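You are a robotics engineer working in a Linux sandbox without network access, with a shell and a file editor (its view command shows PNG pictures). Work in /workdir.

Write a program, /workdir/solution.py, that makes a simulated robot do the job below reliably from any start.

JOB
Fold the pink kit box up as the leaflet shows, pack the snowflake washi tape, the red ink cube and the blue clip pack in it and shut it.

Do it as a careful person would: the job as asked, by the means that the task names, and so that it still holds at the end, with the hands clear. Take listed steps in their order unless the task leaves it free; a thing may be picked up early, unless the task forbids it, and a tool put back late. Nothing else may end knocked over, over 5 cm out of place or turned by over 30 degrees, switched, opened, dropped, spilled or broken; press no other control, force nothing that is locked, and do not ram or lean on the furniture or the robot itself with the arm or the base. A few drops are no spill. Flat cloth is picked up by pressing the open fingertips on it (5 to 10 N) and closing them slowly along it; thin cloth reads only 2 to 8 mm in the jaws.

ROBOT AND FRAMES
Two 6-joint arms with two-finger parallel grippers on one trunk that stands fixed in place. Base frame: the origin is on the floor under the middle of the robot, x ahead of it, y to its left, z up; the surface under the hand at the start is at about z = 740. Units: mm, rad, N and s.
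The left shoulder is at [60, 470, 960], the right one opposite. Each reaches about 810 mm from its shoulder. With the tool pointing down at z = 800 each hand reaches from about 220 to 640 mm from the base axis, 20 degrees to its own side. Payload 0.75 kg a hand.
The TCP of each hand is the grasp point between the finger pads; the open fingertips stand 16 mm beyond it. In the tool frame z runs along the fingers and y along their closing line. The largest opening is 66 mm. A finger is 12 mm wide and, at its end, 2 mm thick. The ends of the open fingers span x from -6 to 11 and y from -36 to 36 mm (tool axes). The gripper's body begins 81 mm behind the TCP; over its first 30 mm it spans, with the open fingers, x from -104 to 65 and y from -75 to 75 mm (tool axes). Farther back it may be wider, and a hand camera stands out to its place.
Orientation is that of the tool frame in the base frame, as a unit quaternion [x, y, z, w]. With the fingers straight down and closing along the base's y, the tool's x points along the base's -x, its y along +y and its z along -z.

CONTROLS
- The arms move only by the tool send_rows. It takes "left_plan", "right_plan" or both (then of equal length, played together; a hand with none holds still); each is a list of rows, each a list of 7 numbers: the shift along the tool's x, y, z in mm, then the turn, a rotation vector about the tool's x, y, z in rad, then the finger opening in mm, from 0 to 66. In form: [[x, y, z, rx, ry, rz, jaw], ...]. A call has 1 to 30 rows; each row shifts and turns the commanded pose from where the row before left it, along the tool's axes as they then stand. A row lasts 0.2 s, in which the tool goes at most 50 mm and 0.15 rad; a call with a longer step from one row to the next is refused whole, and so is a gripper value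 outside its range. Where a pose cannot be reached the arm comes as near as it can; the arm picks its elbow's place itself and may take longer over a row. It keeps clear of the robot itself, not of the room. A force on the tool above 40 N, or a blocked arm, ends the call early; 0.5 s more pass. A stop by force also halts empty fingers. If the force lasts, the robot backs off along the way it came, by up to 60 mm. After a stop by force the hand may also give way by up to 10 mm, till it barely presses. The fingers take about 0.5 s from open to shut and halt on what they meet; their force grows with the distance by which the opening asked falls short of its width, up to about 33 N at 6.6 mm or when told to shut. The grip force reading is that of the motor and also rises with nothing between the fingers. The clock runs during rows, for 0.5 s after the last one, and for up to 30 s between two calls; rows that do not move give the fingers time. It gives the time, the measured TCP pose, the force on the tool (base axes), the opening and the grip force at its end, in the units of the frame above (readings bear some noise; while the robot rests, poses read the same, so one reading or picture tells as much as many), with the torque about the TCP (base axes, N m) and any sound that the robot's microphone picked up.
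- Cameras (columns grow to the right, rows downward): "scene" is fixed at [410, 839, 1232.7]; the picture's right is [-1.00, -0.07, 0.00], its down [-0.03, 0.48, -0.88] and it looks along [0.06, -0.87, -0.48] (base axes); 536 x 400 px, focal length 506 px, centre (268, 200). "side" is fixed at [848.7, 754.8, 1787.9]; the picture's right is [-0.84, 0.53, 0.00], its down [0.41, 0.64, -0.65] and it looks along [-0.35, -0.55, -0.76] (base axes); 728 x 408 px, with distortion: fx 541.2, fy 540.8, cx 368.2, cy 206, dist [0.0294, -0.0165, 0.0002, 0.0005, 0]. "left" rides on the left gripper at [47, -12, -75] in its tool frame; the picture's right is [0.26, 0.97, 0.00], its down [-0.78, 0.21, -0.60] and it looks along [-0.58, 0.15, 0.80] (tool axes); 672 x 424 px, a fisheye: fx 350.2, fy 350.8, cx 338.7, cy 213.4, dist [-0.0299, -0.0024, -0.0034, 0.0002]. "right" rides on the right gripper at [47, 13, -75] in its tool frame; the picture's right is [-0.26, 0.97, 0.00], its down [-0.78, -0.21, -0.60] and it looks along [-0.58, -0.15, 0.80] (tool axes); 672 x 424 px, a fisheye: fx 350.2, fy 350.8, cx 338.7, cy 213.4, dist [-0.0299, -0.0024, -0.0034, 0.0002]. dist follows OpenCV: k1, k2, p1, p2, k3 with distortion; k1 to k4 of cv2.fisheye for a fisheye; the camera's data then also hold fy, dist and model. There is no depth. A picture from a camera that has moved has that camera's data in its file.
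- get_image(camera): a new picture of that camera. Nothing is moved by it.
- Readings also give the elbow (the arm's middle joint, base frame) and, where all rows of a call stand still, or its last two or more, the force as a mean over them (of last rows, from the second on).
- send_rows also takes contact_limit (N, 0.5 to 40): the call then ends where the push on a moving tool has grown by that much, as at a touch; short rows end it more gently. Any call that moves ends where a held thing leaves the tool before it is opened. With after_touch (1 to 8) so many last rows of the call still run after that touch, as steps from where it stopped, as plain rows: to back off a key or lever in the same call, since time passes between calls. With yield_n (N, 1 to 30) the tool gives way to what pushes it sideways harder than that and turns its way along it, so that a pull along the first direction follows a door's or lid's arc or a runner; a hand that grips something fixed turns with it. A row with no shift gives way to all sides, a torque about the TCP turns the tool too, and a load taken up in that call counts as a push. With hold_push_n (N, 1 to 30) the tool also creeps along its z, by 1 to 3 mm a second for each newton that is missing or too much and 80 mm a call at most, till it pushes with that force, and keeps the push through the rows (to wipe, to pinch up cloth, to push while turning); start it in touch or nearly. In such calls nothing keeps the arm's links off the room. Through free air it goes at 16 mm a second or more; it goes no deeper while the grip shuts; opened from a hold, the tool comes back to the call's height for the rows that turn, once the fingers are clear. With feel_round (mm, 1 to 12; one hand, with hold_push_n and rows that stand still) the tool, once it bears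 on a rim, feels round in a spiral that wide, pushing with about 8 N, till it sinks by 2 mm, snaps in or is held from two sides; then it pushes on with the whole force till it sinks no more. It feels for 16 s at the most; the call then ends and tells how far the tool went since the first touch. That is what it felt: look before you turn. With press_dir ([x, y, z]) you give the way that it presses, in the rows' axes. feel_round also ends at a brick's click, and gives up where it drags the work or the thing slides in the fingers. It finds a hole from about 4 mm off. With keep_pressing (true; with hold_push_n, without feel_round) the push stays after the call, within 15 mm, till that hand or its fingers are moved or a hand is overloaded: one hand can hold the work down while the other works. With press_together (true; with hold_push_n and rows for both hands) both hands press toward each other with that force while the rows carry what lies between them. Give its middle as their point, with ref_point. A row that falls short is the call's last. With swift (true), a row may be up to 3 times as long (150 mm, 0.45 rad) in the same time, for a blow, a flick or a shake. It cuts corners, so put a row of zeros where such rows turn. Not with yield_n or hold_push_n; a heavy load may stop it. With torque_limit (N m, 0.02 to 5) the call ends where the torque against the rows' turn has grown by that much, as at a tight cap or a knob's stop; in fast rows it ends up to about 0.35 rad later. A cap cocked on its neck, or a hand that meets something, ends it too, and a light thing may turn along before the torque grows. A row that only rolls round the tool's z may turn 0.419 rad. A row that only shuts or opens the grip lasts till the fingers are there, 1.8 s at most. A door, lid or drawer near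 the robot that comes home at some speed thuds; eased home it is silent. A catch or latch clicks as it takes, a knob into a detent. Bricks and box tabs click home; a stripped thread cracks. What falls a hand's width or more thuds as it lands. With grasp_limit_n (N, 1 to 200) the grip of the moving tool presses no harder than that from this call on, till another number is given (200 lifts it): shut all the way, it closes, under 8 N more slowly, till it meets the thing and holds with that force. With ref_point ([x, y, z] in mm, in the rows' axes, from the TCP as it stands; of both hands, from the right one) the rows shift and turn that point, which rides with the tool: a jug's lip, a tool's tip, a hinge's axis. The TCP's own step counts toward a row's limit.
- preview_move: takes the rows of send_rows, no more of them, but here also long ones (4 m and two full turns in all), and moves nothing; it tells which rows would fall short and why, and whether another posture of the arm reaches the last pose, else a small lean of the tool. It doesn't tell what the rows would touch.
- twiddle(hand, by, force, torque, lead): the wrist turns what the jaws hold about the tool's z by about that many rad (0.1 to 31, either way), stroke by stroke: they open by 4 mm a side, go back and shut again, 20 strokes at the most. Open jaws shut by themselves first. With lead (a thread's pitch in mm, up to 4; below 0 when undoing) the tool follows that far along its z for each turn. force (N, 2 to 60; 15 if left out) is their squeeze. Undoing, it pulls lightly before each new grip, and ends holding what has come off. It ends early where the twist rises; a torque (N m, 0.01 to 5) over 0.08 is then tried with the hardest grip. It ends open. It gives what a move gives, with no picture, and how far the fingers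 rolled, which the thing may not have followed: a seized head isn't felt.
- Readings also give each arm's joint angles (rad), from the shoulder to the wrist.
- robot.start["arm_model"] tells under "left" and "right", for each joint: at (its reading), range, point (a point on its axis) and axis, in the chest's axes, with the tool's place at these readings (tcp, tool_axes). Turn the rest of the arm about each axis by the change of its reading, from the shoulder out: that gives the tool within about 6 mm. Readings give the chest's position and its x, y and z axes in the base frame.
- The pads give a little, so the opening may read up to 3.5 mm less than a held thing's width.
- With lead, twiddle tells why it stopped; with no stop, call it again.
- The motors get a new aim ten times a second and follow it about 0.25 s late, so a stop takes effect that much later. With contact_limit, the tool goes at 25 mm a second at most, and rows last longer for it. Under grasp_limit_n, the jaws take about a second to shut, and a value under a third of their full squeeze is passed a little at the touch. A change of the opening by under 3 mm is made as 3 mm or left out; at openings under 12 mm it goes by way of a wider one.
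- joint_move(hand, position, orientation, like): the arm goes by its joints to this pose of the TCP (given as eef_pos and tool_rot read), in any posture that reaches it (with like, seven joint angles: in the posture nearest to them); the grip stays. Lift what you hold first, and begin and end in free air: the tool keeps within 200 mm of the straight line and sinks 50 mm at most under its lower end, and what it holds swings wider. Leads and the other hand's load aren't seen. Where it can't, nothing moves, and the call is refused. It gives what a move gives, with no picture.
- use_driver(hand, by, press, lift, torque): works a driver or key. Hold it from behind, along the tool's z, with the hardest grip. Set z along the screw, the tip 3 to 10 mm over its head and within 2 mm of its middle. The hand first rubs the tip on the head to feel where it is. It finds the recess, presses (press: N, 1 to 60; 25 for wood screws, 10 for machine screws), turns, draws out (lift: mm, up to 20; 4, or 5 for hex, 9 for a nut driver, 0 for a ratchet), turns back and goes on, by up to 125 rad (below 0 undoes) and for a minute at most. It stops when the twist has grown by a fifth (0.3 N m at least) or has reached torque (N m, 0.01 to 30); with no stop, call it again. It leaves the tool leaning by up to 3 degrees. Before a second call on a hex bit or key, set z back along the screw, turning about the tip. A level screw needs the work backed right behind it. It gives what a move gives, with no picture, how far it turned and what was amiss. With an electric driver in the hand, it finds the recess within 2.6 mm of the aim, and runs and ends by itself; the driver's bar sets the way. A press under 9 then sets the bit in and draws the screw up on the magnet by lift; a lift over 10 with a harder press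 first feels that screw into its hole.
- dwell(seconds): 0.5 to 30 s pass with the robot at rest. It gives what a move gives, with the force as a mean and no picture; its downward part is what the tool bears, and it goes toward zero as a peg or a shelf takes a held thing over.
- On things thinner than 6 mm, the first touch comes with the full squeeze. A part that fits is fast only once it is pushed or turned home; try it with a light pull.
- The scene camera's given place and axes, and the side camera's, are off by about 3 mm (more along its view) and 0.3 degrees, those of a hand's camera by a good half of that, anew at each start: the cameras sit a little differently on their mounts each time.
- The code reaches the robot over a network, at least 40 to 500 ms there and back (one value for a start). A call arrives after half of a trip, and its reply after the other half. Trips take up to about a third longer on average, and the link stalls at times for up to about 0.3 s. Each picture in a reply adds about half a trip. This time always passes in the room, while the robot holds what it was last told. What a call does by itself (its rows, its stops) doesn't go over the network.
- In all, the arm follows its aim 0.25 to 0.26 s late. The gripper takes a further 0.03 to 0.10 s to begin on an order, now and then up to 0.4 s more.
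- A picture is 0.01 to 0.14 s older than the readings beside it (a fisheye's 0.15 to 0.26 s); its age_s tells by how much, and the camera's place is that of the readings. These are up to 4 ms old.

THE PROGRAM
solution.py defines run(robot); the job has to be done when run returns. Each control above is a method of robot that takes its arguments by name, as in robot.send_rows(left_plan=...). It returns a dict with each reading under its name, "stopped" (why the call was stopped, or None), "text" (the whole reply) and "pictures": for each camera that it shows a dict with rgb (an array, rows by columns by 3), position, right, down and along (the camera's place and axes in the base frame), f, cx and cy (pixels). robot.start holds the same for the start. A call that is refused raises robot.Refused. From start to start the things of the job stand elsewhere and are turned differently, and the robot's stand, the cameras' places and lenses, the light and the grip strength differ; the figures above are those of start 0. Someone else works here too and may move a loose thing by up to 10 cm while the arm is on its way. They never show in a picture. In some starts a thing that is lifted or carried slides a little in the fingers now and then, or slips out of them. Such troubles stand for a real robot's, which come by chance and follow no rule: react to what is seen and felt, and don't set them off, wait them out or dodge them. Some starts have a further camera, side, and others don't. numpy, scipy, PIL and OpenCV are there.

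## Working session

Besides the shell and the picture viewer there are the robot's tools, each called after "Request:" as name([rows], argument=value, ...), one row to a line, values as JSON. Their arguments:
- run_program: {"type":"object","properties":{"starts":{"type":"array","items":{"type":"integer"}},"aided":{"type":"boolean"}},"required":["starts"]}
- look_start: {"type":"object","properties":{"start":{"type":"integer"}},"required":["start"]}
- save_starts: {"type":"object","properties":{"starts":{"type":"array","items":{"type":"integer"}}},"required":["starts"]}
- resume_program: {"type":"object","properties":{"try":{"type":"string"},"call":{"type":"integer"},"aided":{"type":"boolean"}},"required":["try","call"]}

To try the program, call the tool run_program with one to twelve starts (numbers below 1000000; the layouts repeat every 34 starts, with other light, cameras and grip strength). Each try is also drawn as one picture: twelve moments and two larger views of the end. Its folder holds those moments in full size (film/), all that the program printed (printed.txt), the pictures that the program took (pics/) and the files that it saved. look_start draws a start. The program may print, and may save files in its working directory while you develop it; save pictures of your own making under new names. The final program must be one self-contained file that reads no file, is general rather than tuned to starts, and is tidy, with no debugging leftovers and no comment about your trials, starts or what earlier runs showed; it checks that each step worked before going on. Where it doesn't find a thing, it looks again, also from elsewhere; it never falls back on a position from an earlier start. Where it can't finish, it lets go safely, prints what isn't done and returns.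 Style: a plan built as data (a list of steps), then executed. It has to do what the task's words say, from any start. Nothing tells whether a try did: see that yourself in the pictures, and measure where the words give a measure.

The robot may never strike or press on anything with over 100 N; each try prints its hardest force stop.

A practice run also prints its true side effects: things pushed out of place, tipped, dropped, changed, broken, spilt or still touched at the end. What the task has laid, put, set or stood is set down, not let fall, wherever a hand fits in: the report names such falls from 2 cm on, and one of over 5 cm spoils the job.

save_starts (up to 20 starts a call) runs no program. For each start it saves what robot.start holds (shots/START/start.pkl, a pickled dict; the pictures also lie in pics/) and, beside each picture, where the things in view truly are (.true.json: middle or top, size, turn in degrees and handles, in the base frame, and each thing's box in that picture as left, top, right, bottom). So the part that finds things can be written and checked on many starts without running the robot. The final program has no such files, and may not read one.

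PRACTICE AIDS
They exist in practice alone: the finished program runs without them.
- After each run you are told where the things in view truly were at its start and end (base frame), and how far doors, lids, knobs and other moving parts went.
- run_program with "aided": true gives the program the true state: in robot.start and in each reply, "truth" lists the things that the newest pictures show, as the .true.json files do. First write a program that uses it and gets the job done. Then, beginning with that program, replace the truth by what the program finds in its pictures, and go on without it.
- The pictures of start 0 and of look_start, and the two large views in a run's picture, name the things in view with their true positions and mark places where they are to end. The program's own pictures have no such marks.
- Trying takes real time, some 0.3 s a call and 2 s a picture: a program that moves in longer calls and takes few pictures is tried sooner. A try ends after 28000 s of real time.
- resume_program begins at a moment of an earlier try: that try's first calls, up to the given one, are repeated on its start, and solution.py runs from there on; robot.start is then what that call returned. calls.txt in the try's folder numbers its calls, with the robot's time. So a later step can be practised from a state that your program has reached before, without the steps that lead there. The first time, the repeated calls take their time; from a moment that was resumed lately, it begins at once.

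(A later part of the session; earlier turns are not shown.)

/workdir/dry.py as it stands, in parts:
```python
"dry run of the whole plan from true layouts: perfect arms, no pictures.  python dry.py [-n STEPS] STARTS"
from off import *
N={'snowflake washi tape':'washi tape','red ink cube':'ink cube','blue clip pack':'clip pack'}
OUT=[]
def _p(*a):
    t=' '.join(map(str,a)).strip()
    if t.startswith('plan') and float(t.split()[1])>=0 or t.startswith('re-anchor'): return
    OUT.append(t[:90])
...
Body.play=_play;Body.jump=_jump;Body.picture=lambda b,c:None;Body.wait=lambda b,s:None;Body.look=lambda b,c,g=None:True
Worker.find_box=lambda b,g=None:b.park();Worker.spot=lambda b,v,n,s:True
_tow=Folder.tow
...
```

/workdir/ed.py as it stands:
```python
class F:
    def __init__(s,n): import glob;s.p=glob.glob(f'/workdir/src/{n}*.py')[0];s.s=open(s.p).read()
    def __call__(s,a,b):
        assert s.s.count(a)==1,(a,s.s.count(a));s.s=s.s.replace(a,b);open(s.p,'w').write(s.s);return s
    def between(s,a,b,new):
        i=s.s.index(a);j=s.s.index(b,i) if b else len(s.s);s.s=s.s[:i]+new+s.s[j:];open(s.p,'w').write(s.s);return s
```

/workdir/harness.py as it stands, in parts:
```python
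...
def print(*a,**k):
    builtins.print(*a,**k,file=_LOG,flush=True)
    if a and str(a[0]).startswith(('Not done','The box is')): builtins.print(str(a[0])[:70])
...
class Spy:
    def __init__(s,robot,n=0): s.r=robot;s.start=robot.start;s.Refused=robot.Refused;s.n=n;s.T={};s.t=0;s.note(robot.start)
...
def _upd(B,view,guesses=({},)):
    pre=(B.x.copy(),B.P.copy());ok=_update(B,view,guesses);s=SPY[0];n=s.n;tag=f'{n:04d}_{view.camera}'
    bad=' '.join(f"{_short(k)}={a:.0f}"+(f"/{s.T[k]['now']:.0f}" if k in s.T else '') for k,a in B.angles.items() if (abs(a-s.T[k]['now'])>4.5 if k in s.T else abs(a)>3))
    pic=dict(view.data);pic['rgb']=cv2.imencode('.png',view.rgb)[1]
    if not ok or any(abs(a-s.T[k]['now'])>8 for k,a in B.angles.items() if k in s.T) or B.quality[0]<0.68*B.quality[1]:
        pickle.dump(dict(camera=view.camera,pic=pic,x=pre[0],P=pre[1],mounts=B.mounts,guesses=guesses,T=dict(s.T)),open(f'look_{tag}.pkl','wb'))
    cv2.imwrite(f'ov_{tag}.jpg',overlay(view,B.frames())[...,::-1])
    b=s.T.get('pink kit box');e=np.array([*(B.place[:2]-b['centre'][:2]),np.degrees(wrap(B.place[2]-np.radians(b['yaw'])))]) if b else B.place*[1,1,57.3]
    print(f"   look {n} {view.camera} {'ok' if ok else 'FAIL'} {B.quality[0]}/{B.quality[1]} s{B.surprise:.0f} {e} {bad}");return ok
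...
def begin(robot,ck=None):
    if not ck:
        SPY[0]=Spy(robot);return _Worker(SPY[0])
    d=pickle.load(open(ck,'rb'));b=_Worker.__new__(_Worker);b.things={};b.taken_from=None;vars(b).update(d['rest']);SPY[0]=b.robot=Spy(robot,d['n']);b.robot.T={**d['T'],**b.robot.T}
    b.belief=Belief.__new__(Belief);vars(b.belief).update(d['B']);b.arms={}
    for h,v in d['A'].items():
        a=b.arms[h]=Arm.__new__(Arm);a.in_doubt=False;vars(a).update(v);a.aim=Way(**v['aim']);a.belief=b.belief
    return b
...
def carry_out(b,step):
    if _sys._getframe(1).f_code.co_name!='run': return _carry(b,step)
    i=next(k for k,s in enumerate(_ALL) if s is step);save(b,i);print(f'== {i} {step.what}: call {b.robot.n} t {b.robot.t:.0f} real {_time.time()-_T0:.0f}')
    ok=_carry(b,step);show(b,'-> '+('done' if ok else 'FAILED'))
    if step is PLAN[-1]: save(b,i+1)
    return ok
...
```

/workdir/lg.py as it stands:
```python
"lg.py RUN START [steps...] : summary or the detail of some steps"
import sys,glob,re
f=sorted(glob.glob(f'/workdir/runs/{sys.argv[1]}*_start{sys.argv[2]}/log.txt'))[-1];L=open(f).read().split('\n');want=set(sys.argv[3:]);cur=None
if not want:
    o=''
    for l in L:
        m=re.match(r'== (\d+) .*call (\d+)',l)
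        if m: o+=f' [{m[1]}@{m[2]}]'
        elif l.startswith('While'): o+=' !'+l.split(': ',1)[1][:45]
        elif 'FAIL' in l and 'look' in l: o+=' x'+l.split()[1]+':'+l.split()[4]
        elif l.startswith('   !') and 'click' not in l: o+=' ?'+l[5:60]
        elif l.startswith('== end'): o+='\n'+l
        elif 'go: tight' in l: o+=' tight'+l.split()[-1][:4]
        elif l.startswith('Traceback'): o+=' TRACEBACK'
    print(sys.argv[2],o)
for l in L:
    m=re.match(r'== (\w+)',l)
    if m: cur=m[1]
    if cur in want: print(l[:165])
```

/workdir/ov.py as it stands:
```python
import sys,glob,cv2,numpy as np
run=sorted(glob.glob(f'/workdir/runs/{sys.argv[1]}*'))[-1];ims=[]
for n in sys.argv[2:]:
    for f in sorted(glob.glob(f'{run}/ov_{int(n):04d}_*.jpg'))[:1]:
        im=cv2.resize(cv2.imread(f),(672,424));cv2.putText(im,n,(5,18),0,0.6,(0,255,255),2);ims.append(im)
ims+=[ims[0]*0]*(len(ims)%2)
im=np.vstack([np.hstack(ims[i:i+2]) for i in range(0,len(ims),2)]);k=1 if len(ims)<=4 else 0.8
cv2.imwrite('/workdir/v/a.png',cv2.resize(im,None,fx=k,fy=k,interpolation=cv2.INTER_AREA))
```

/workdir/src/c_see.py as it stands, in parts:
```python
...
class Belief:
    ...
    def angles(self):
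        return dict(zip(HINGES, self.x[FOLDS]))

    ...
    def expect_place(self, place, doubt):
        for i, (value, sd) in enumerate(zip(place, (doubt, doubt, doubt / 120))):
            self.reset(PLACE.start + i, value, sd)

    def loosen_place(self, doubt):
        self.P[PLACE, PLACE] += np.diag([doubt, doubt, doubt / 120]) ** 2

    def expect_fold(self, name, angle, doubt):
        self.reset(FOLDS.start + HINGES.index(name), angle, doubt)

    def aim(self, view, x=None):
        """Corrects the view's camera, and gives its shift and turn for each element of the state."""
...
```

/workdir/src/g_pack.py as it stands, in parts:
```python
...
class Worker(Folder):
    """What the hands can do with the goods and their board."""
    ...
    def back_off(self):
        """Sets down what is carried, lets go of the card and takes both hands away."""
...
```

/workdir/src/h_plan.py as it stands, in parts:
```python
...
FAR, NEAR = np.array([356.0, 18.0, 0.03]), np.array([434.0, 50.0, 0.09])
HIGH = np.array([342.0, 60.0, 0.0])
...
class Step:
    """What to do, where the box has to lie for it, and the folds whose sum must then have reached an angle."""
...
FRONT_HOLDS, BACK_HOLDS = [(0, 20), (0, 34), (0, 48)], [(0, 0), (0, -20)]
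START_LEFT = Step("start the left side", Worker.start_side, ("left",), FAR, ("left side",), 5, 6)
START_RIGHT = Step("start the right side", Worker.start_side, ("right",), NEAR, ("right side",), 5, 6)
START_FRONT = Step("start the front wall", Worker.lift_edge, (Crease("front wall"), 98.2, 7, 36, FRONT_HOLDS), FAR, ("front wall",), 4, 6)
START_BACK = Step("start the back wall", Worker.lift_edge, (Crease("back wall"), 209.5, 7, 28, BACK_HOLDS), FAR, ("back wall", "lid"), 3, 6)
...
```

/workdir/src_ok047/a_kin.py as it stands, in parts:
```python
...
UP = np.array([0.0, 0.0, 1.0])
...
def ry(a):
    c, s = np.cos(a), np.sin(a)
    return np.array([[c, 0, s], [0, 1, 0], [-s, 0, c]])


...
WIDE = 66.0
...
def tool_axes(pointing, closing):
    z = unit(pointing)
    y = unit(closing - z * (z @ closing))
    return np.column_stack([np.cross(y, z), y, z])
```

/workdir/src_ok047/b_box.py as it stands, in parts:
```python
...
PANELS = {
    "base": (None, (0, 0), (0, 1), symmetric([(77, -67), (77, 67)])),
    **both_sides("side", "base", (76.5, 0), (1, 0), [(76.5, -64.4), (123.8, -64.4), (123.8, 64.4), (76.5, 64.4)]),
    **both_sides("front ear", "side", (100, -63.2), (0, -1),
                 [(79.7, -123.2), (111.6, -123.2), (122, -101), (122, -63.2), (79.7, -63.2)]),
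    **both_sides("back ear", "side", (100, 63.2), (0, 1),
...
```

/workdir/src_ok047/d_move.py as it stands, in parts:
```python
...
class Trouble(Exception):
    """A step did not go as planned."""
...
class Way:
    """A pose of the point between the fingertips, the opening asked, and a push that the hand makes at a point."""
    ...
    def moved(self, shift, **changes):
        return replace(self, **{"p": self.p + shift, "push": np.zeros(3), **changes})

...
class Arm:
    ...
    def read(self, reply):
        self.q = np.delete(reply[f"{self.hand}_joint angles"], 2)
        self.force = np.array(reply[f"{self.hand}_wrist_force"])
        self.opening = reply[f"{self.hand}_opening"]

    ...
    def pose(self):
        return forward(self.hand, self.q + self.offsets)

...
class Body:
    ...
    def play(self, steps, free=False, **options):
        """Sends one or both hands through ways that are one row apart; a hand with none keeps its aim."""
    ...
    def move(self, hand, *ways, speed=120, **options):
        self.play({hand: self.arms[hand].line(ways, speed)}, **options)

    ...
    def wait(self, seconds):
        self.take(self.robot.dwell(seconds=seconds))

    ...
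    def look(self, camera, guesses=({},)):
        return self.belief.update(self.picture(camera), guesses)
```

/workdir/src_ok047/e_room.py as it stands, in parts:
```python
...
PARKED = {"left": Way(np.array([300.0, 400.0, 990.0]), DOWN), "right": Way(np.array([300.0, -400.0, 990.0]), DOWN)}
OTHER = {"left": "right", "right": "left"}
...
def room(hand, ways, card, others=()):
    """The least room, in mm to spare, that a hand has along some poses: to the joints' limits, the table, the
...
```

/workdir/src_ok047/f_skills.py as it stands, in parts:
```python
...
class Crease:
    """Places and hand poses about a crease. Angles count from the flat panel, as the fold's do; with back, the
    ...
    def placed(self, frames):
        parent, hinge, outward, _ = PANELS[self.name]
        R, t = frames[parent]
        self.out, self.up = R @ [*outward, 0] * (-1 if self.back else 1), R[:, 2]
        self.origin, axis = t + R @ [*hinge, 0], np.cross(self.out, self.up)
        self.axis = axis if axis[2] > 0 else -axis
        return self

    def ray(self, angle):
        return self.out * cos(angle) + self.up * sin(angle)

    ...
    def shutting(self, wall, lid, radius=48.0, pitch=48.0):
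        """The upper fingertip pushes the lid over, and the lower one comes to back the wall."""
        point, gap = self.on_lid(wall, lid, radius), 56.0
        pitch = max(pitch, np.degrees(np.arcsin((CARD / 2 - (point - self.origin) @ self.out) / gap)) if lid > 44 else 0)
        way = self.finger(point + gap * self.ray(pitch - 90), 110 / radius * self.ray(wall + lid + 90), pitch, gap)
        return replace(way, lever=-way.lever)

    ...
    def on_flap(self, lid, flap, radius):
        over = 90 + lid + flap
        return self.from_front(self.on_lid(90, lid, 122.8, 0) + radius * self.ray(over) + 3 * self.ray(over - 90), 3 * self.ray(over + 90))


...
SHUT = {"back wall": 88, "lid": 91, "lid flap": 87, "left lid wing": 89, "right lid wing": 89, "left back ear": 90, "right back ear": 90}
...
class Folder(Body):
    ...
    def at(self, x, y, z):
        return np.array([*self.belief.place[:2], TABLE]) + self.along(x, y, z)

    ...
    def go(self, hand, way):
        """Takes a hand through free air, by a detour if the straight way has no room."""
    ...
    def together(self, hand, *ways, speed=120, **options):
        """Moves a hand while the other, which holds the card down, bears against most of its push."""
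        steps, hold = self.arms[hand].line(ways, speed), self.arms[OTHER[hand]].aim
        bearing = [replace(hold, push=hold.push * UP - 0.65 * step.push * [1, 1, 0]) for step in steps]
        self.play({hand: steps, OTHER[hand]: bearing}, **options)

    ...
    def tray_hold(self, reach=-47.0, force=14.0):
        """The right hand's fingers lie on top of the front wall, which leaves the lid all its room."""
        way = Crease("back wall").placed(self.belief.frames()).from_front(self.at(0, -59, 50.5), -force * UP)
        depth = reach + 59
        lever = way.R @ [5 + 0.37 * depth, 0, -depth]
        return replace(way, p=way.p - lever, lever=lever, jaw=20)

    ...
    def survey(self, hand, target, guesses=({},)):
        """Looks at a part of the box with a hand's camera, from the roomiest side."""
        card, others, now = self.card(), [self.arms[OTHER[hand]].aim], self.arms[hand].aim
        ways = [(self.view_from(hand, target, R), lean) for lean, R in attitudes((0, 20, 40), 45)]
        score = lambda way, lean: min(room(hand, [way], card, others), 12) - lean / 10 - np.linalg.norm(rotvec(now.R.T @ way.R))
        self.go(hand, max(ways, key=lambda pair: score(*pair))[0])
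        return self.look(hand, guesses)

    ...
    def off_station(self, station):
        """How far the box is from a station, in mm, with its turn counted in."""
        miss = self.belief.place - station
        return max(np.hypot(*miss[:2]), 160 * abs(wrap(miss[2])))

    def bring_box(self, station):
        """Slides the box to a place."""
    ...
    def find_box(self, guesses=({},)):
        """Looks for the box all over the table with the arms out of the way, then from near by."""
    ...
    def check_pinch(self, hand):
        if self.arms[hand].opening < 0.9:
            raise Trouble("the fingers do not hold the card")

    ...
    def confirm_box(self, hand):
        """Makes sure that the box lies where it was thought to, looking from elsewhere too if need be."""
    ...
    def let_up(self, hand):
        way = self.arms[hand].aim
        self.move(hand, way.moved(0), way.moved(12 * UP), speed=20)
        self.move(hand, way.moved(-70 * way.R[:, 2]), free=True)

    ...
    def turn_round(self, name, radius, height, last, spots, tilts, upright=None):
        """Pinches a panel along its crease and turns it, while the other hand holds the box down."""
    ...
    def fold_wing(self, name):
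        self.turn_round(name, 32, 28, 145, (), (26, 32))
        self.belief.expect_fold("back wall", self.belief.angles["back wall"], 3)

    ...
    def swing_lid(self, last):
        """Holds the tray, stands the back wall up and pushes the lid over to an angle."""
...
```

```bash
cd /workdir; python lg.py 048 1 9; python lg.py 048 0 18 19 20 24 | grep -v "^   plan"; python lg.py 048 2 18 24| grep -v "^   plan"
```

```text
== 9 fold the left front ear in: call 217 t 483 real 438
   plan 22 right ('left front ear', 1, 0)
   look 220 right ok 46/59 s1 [-1.2 -0.2 -0.2] lfe=-0/-6
   look 224 right ok 48/59 s0 [-1.1 -0.1 -0.2] lfe=-0/-6
226 turn_roun:1331 r 353,16,0 ls=90 lfe=0 |@-76,-106,25 e 1,-1,-2 F -1,-3,1 o1.8
228 turn_roun:1333 r 353,16,0 z2 t0 bw=-2 lfe=146 lid=2 |@-52,-29,27 e 1,-1,-0 F -1,-3,-1 o1.8
230 turn_roun:1336 r 353,16,0 z2 t0 fw=0 lfe=88 |@-34,-66,27 e 1,-1,0 F 4,4,-4 o1.8
233 -> done 352,16,0 bw=-1 ls=84 lfe=85 lid=1
== 18 fold the left lid wing: call 452 t 1108 real 1085
456 carry_tra:1176 r 356,11,2 iw=91 |@-2,-65,30 e -2,-2,-1 F 1,-1,6 o8.4
457 carry_tra:1178 r 347,55,-1  |@-13,-20,31 e -0,-3,-1 F -3,-5,3 o8.4
   look 460 right ok 191/211 s2 [-2.9  2.9  1. ] wt=80/88 iw=99/91
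   look 463 left ok 95/135 s1 [-0.8  3.4  1.1] wt=80/88 iw=99/91
467 press_dow:1036 r 347,56,-1 wt=88 bw=47 |@1,-45,52 e 1,-1,0 F -0,-0,16 o20.5
   look 468 left ok 71/111 s0 [-0.3  3.3  1.3] wt=80/88 iw=99/91
470 turn_roun:1331 l 347,56,-1 wt=89 iw=90 lid=34 |@-100,115,123 e 4,0,-1 F -1,-1,3 o1.9
472 turn_roun:1333 l 348,56,-1 llw=144 lid=32 flap=-23 |@-48,94,128 e -2,-2,0 F -1,-1,-0 o1.9
474 turn_roun:1336 l 350,57,-3 llw=90 lid=28 flap=-7 |@-66,85,132 e 7,2,2 F 2,-2,0 o1.9
477 -> done 350,57,-3 llw=85
== 19 fold the right lid wing: call 477 t 1181 real 1167
   look 480 left FAIL 39/83 s1 [-3.3  2.3  3.3] wt=80/90 iw=99/90 flap=0/-7
   look 482 left ok 205/239 s4 [-3.1  1.6  0.8] wt=80/90 iw=99/90 flap=0/-7
487 press_dow:1036 r 350,57,-3 bw=48 |@-3,-44,52 e -3,0,-0 F 1,-0,16 o20.1
   look 488 left ok 36/59 s1 [-3.3  1.4  0.3] wt=80/90 iw=99/90 flap=0/-7
490 turn_roun:1331 l 350,57,-3  |@105,118,125 e 1,-1,2 F 5,-2,0 o1.9
492 turn_roun:1333 l 350,57,-3 lid=29 flap=-16 rlw=144 |@49,101,129 e 3,-0,2 F 3,-2,0 o1.9
494 turn_roun:1336 l 350,58,-3 flap=-10 rlw=87 |@74,89,131 e 0,1,0 F -4,3,0 o1.9
497 -> done 350,57,-3 rlw=84
== 20 fold the lid flap: call 497 t 1241 real 1239
   look 500 left ok 156/187 s1 [-2.9  3.   0.2] wt=80/90 iw=99/89 flap=0/-10
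504 press_dow:1036 r 350,57,-3 bw=47 |@-3,-46,51 e -3,-2,-1 F -1,-1,16 o19.4
   look 505 left ok 153/184 s1 [-2.5  3.6  0.2] wt=80/90 iw=99/89 flap=0/-10
507 fold_flap:1365 l 350,57,-3 lid=33 flap=-2 |@1,135,169 e 1,-1,-1 F 1,-0,3 o1.9
508 fold_flap:1367 l 350,58,-3 lid=21 flap=100 |@-1,195,103 e -1,-2,1 F -0,-0,0 o1.9
510 fold_flap:1371 l 349,58,-3 lid=29 flap=53 |@-0,130,161 e -0,1,-2 F -2,3,0 o39.9
   look 516 right ok 185/189 s5 [-2.1  3.   0.6] wt=80/90 iw=99/89 lid=23/29
516 -> done 350,58,-3 bw=35
== 24 shut the lid: call 572 t 1407 real 1393
575 carry_tra:1176 r 357,14,1 iw=93 |@-2,-64,29 e -2,-1,-3 F -2,-2,1 o8.4
576 carry_tra:1178 r 348,57,0 bw=34 |@-12,-22,30 e 0,-2,-2 F -3,-4,2 o8.4
   look 579 right ok 258/271 s1 [-1.9  3.7  0.1] wt=80/86 iw=99/93 lid=24/28
   look 582 left ok 38/42 s1 [-3.1  2.6  0.6] wt=80/86 iw=99/93 lid=24/28
586 press_dow:1036 r 348,57,0 wt=87 |@-1,-44,52 e -1,1,-0 F -1,-2,16 o20.1
   look 587 left ok 36/40 s0 [-2.9  2.3  0.6] wt=80/87 iw=99/92 lid=24/28
589 swing_lid:1434 l 348,57,0 wt=89 iw=90 bw=74 lbe=88 rbe=88 lid=43 |@-0,76,63 e -0,-2,-1 F -1,2,3 o55.9
590 swing_lid:1435 l 348,57,0 bw=87 lbe=89 rbe=89 lid=53 rlw=86 |@0,54,55 e 0,0,-2 F -2,2,4 o56.2
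591 swing_lid:1436 l 348,57,0 bw=90 llw=87 lid=60 |@0,50,53 e 0,2,-4 F -1,3,-1 o55.9
594 shut_lid:1454 l 349,54,0 lid=65 |@1,46,51 e 1,1,-2 F -1,2,1 o56.2
596 shut_lid:1457 r 348,59,-2 bw=89 lid=69 flap=99 |@3,-53,73 e 3,-1,0 F -2,-8,2 o0.0
597 shut_lid:1459 l 349,59,-2 bw=85 lid=77 flap=89 |@2,48,50 e 2,4,-1 F -5,9,12 o55.9
598 shut_lid:1459 l 349,59,-2 bw=89 lid=73 flap=93 |@3,46,50 e 3,2,2 F -5,9,12 o56.2
599 shut_lid:1459 l 350,58,-2 bw=91 lid=71 flap=95 |@4,45,51 e 4,2,4 F -7,13,17 o55.9
600 shut_lid:1462 r 351,57,-2 flap=94 |@-0,-87,100 e -0,-1,-0 F 3,1,-4 o0.0
601 shut_lid:1463 l 355,51,-1 flap=91 |@9,38,52 e 9,-5,14 F -6,9,20 o56.6
602 shut_lid:1465 r 354,54,-1 bw=89 lid=86 flap=39 |@2,-30,64 e 2,1,4 F -1,-1,3 o19.8
603 shut_lid:1466 r 354,54,-1 lid=88 flap=22 |@1,-29,61 e 1,3,6 F -1,-1,7 o19.8
   look 612 right ok 163/252 s5 [-4.2  3.   0.5] wt=80/90 iw=99/90 bw=88/52 lid=89/52 rlw=89/84 flap=87/41
612 -> done 354,53,-1 bw=52 lbe=86 rbe=86 llw=85 lid=52 flap=41 rlw=84
== 18 fold the left lid wing: call 379 t 980 real 934
383 carry_tra:1176 r 361,15,2 iw=93 |@2,-62,31 e 2,1,-0 F 2,3,6 o8.6
384 carry_tra:1178 r 340,58,-1 bw=47 |@-20,-17,32 e 1,1,1 F -3,-5,2 o8.6
   look 387 right ok 188/209 s1 [0.4 3.1 0.7] wt=80/86 iw=99/93
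   look 390 left ok 105/115 s1 [2.1 2.  0.3] wt=80/86 iw=99/93
394 press_dow:1036 r 341,58,-1 iw=92 |@1,-44,51 e 1,1,-0 F -3,-5,18 o19.5
   look 395 left ok 91/115 s0 [2.4 1.8 0.3] wt=80/88 iw=99/92
397 turn_roun:1331 l 341,58,-1 wt=89 iw=90 ls=89 rs=89 llw=-0 |@-108,118,121 e -4,3,-3 F -1,-1,1 o1.8
399 turn_roun:1333 l 340,59,0 llw=138 lid=36 flap=-3 |@-47,99,124 e -1,1,-3 F 4,-2,0 o2.1
401 turn_roun:1336 l 340,59,0 llw=86 lid=34 flap=-1 |@-77,85,129 e -3,1,-1 F 1,-3,0 o1.8
404 -> done 340,59,0 llw=81 lid=32
== 24 shut the lid: call 496 t 1278 real 1228
499 carry_tra:1176 r 354,15,2 iw=93 |@3,-64,32 e 3,-1,1 F -0,1,6 o8.6
500 carry_tra:1178 r 340,56,0  |@-11,-22,32 e 1,-1,1 F -3,-5,2 o8.6
   look 503 right ok 244/260 s1 [ 1.7  2.8 -0. ] wt=80/86 iw=99/93
   look 506 left ok 37/44 s1 [0.7 0.8 0.2] wt=80/86 iw=99/93
510 press_dow:1036 r 340,57,0 wt=86 |@1,-43,52 e 1,1,-0 F -0,-2,16 o19.5
   look 511 left ok 36/45 s0 [0.9 0.6 0.1] wt=80/86 iw=99/93
513 swing_lid:1434 l 340,57,0 wt=89 iw=90 bw=72 lbe=88 rbe=88 lid=45 |@-5,78,63 e -5,2,-1 F -1,2,3 o55.9
514 swing_lid:1435 l 343,55,-2 bw=79 llw=79 lid=51 |@-1,62,59 e -1,8,3 F -8,16,15 o56.4
515 swing_lid:1436 l 349,51,-6 fw=91 bw=83 llw=77 lid=49 |@8,60,63 e 8,13,5 F -5,17,12 o55.1
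518 shut_lid:1454 l 342,30,-2 fw=89 llw=76 |@-1,44,61 e -1,-1,8 F -2,4,7 o56.2
520 shut_lid:1457 r 342,30,-2 bw=84 lid=48 |@-2,-47,74 e -2,4,2 F -2,-3,2 o0.0
521 shut_lid:1459 l 343,28,-1  |@0,43,60 e 0,-1,9 F -3,6,14 o56.4
522 shut_lid:1459 l 344,27,-1 bw=86 lbe=89 rbe=89 |@1,42,60 e 1,-2,12 F -4,7,18 o56.4
523 shut_lid:1459 l 345,25,-1 bw=87 llw=75 lid=46 |@2,40,61 e 2,-3,14 F -5,9,20 o56.4
524 shut_lid:1462 r 345,25,-1 bw=88 |@3,-86,100 e 3,0,0 F 1,2,-2 o0.0
525 shut_lid:1463 l 347,18,-1 lid=45 |@4,37,57 e 4,-5,18 F -4,8,21 o56.7
526 shut_lid:1465 r 347,18,-1 bw=90 lid=43 flap=47 |@1,-30,61 e 1,1,0 F -2,-2,2 o20.3
527 shut_lid:1466 r 347,18,-1  |@-0,-32,50 e -0,-0,-6 F -2,-1,2 o20.3
   look 536 right FAIL 43/209 s3 [-3.1 62.6 -1.9] wt=80/89 iw=99/90 bw=88/48 lid=91/32 llw=89/74 flap=87/47
While trying to shut the lid: the shut box is not to be seen
536 -> done 344,-5,2 bw=48 lbe=86 rbe=86 lid=32
```

```bash
cd /workdir && python - <<'E'
from ed import F
f=F('f_')
f('''    def inner_wall(self''','''    def tipping(self, along, angle, jaw=0.0):
        """The fingers hold an ear that stands by the crease, with the tray tipped over the crease by an angle."""
        point = self.point(2.0, angle, -19) + along * np.cross(self.out, self.up)
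        R = tool_axes(-self.ray(angle + 90), self.flip * self.ray(angle)) @ ry(np.radians(self.tilt))
        return Way(point, R, jaw, -min(7.0, angle / 3) * UP)

    def inner_wall(self''')
f('LOCKED = {"front wall": 89.5, "wall top": 80, "inner wall": 99.5,','LOCKED = {"front wall": 89.5, "wall top": 86, "inner wall": 93.5,')
f.between('SHUT = {','\n# Where to press','''SHUT = {"back wall": 88, "lid": 92, "lid flap": 86}
SPRUNG = [{"back wall": 50, "lid": lid, "lid flap": 52} for lid in (32, 50)] + [{"back wall": 86, "lid": 72, "lid flap": 60}]
WINGS = ("left lid wing", "right lid wing")
''')
f('''    def fold_up(self''','''    def start_front_wall(self):
        """Starts the front wall's fold: the tray is held by an ear and tipped over the wall, which lies on the table."""
        frames, card = self.belief.frames(), self.card(["left side", "right side"])
        ways = lambda c, along: [c.tipping(along, 0, WIDE).moved(100 * UP)] + [c.tipping(along, a) for a in np.linspace(0, 46, 10)]
        options = [(Crease("front wall", True, flip, tilt=tilt).placed(frames), along)
                   for flip in (1, -1) for tilt in (-12, 0, 12) for along in (-45, 45)]
        spare, crease, along = max(((room("right", ways(c, along), card) - abs(c.tilt) / 4, c, along) for c, along in options),
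                                   key=lambda plan: plan[0])
        print('   plan', round(spare), crease.flip, crease.tilt, along)
        self.go("left", PARKED["left"])
        self.go("right", ways(crease, along)[0])
        self.confirm_box("right")
        ready, *tips = ways(crease.placed(self.belief.frames()), along)
        self.move("right", tips[0].moved(45 * UP, jaw=34), tips[0].moved(0, jaw=34), speed=60, free=True)
        self.move("right", *tips[:1] * 4)
        self.check_pinch("right")
        self.move("right", *tips, speed=40)
        self.wait(4)
        self.move("right", *tips[::-1], speed=50)
        self.move("right", *[tips[0].moved(0, jaw=26)] * 2, tips[0].moved(45 * UP, jaw=26), ready, free=True)
        self.belief.expect_place(self.belief.place, 6)
        self.belief.expect_fold("front wall", 15, 10)
        self.survey("right", self.at(0, -90, 10), [{"front wall": a} for a in (3, 20)])

    def fold_up(self''')
f('''        self.belief.expect_fold(name, 0.59 * last, 3)
''','''        self.belief.expect_fold(name, resting(last), 3)
        return hand
''')
f('''def towed(place''','''def resting(folded):
    """The angle to which a crease springs back from a fold."""
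    return 0.68 * (folded - 21)


def towed(place''')
f.between('''    def fold_wing(self''','''    def fold_flap''','''    def fold_wing(self, name):
        """Folds a wing so far that it springs back to square, and farther each time that it has not."""
        last = self.wing_folds.get(name)
        last = self.wing_folds[name] = min(170, last + (91 - self.belief.angles[name]) / 0.68) if last else 156
        hand = self.turn_round(name, 32, 33, last, (), (30, 36))
        self.belief.expect_fold(name, resting(last), 6)
        for fold in ("back wall", "lid", "lid flap"):
            self.belief.expect_fold(fold, self.belief.angles[fold], 4)
        self.belief.loosen_place(2)
        self.look(hand)
        self.go(hand, PARKED[hand])
        R, t = self.belief.frames()[name]
        self.survey(OTHER[hand], t + R @ [*PANELS[name][1], 0])

''')
f('''    farthest = None
''','''    def __init__(self, robot):
        super().__init__(robot)
        self.farthest, self.wing_folds = None, {}
''')
f('''        self.together(hand, *swing[:7], speed=60)
        self.together(hand, *swing[7:13], speed=60)
        self.together(hand, *swing[13:], speed=60)
        return crease, swing
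''','''        for part in (swing[:7], swing[7:13], swing[13:]):
            self.together(hand, *part, speed=60)
        return crease, swing

    def lid_blocked(self):
        arm = self.arms["left"]
        return np.linalg.norm(arm.force) > 10 and (arm.pose[0] - arm.aim.p) @ self.along(0, 1, 1) > 6

    def leave_lid(self, crease, swing):
        """Lets the lid spring back on the left hand's finger, and takes the hand away."""
        self.move("left", *[way.moved(0) for way in swing[:1:-1]], swing[2].moved(50 * crease.out + 30 * UP))
''')
f('''        self.move("left", *[way.moved(0) for way in swing[:1:-1]], swing[2].moved(50 * crease.out + 30 * UP))
        self.let_up("right")
''','''        self.leave_lid(crease, swing)
        self.let_up("right")
''')
f.between('''    def shut_lid(self''',None,'''    def tuck_flap(self, crease, angle):
        """Pushes the flap in to an angle while the lid comes down, and tells whether it has passed the front wall."""
        self.move("left", crease.shutting(91, 64), speed=30)
        tuck = [crease.on_flap(64, a, 29) for a in np.linspace(42, angle, 8)]
        self.move("right", tuck[0].moved(-25 * crease.out + 10 * UP), tuck[0].moved(0), free=True)
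        self.move("right", *tuck, speed=30)
        for lids in np.arange(66, 78).reshape(3, 4):
            flaps, radii = np.interp(lids, (71, 77), (angle, angle - 9)), np.interp(lids, (65, 77), (29, 17))
            self.play({"left": [crease.shutting(91, lid) for lid in lids], "right": list(map(crease.on_flap, lids, flaps, radii))})
        way = self.arms["right"].aim
        self.move("right", way.moved(-30 * crease.out + 5 * UP), way.moved(-30 * crease.out + 40 * UP))
        self.move("left", *[crease.shutting(91, lid) for lid in (80, 84)], speed=30)
        return not self.lid_blocked()

    def shut_lid(self):
        """Swings the lid down, tucks its flap in behind the front wall, presses it home and looks that it stays."""
        crease, swing = self.swing_lid(56)
        if self.lid_blocked():
            self.leave_lid(crease, swing)
            self.belief.expect_fold(min(WINGS, key=self.belief.angles.get), 82, 0.3)
            raise Trouble("a wing does not go into the box")
        self.let_up("right")
        if not any(self.tuck_flap(crease, angle) for angle in (115, 122)):
            self.leave_lid(crease, swing)
            raise Trouble("the flap does not go into the box")
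        self.move("left", crease.shutting(91, 88), speed=30)
        press = self.tray_hold(-35, 4).moved(UP, push=-4 * UP)
        self.move("right", press.moved(35 * UP), press.moved(5 * UP))
        self.move("right", press, press, press, speed=20)
        self.let_up("left")
        self.let_up("right")
        for name, angle in SPRUNG[1].items():
            self.belief.expect_fold(name, angle, 12)
        self.wait(5)
        self.find_box([SHUT] + SPRUNG)
''')
f=F('h_')
f.between('FAR, NEAR =','\n\n@dataclass','''FAR, NEAR, HIGH = np.array([354.0, 14.0, 0.04]), np.array([432.0, 38.0, 0.13]), np.array([338.0, 62.0, 0.03])
''')
f('''    primer: "Step" = None
''','''    needs: tuple = ()
    guesses: list = None
''')
f("70, 5, START_LEFT)","70, 5, (START_LEFT,))")
f("70, 5, START_RIGHT)","70, 5, (START_RIGHT,))")
f("30, 5, START_FRONT)","30, 5, (START_FRONT,))")
f("38, 5, START_BACK)","38, 5, (START_BACK,))")
f('''Worker.lift_edge, (Crease("front wall"), 98.2, 7, 36, FRONT_HOLDS), FAR, ("front wall",), 4, 6)''','''Worker.start_front_wall, (), FAR, ("front wall",), 4)''')
f('''PLAN = [
''','''LID_FOLDS = (*[Step(f"fold the {wing}", Worker.fold_wing, (wing,), HIGH, (wing,), 85) for wing in WINGS],
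             Step("fold the lid flap", Worker.fold_flap, (106,), HIGH, ("lid flap",), 40))
PLAN = [
''')
f.between('''    *[Step(f"fold the {wing}", Worker.fold_wing, (wing,), HIGH, (wing,), 70)''','''    *[Step(f"pack''','''    *LID_FOLDS,
''')
f('''("back wall", "lid"), 172),''','''("back wall", "lid"), 172, 5, LID_FOLDS, [SHUT] + SPRUNG),''')
f.between('''    folded = lambda''','''        except (Trouble''','''    folded = lambda: sum(worker.belief.angles[name] for name in step.folds) >= step.least
    guesses = step.guesses or [{name: angle} for name in step.folds[:1] for angle in (0, 30, 60, 85)] or [{}]
    troubled = False
    for attempt in range(step.tries):
        try:
            if troubled:
                worker.back_off()
                worker.find_box(guesses)
                troubled = False
            if step.folds and folded():
                return True
            if not all(carry_out(worker, earlier) for earlier in step.needs):
                return False
            if step.station is not None and worker.off_station(step.station) > (13 if attempt else 22):
                worker.bring_box(step.station)
            step.skill(worker, *step.arguments)
            if folded():
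                return True
''')
E
sed -i 's/^Worker.find_box=lambda b,g=None:b.park()/def _fb(b,g=[{}]):\n    for k,a in g[0].items(): b.belief.expect_fold(k,a,1)\n    b.park()\nWorker.find_box=_fb/' dry.py
sed -i "s/b.things={};b.taken_from=None;/b.things={};b.taken_from=None;b.wing_folds={};/" harness.py
python - <<'E'
s=open('/workdir/harness.py').read()
s=s.replace("(abs(a-s.T[k]['now'])>4.5 if k in s.T else abs(a)>3))","(abs(a-s.T[k]['now'])>(1.5 if 'wing' in k else 4.5) if k in s.T else abs(a)>3))");open('/workdir/harness.py','w').write(s)
s=open('/workdir/dry.py').read()
s=s.replace("if t.startswith('plan') and float(t.split()[1])>=0 or","if t.startswith('plan') and float(t.split()[1])>=int(os.environ.get('LIM',0)) or").replace("from off import *","from off import *\nimport os");open('/workdir/dry.py','w').write(s)
E
LIM=99 timeout 300 python dry.py 2 | cut -c1-1500
```

```text
2 rows 3930 cpu 32 [2] tows 4  [3] plan 11 left ('left side', 1, -38) [4] tows 2 plan 0 right ('right side', 1, 0) [5] plan 12 right ('left side', 1, -22) [6] tows 2 plan 1 left ('right side', 1, -38) [7] plan 22 left ('left back ear', -1, 0) [8] plan 29 left ('right back ear', -1, 0) [9] plan 22 right ('left front ear', 1, 0) [10] plan 18 right ('right front ear', 1, 0) [11] plan 18 1 0 -45 [12] plan 6 right ('front wall', -1, 22) [13] plan 6 right ('front wall', -1, 0) [14] plan 26 right ('front wall', -1, 0) [15] plan 27 left ('back wall', 1, 22) [16] plan 6 left ('back wall', 1, 22) [17] plan 21 left ('back wall', 1, 0) [18] plan 26 left ('left lid wing', 1, 30) [19] plan 26 left ('right lid wing', -1, 30) [20] plan 30 left ('lid flap', 1, 0) [21] plan 16 [np.float64(4.71238898038469), 66.0, 1, 0] [22] plan 16 [np.float64(4.71238898038469), 66.0, -1, 0] [23] plan 11 [np.float64(3.141592653589793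), 66.0, -1, 0] [24] plan 18 left ('back wall', 1, 0)
```

```bash
cd /workdir; ls; wc -l src/*
```

```text
build.sh
cam.py
dev.py
dry.py
ed.py
exp1.py
exp2.py
exp3.py
exp4.py
exp5.py
exp6.py
harness.py
kin.py
lay.py
lg.py
model.py
off.py
old_skills.py
ov.py
pics
poses.json
ref.npy
runs
see.py
sheet.py
shots
solution.py
src
src_ok046
src_ok047
start0
t1.py
t10.py
t11.py
t12.py
t13.py
t14.py
t15.py
t16.py
t17.py
t18.py
t19.py
t2.py
t20.py
t21.py
t22.py
t23.py
t24.py
t3.py
t4.py
t5.py
t6.py
t7.py
t8.py
t9.py
v
x0.py
x1.py
x2.py
x3.py
x4.py
x5.py
xlib.py
  101 src/a_kin.py
  137 src/b_box.py
  282 src/c_see.py
  208 src/d_move.py
   98 src/e_room.py
  704 src/f_skills.py
  234 src/g_pack.py
   89 src/h_plan.py
 1853 total
```

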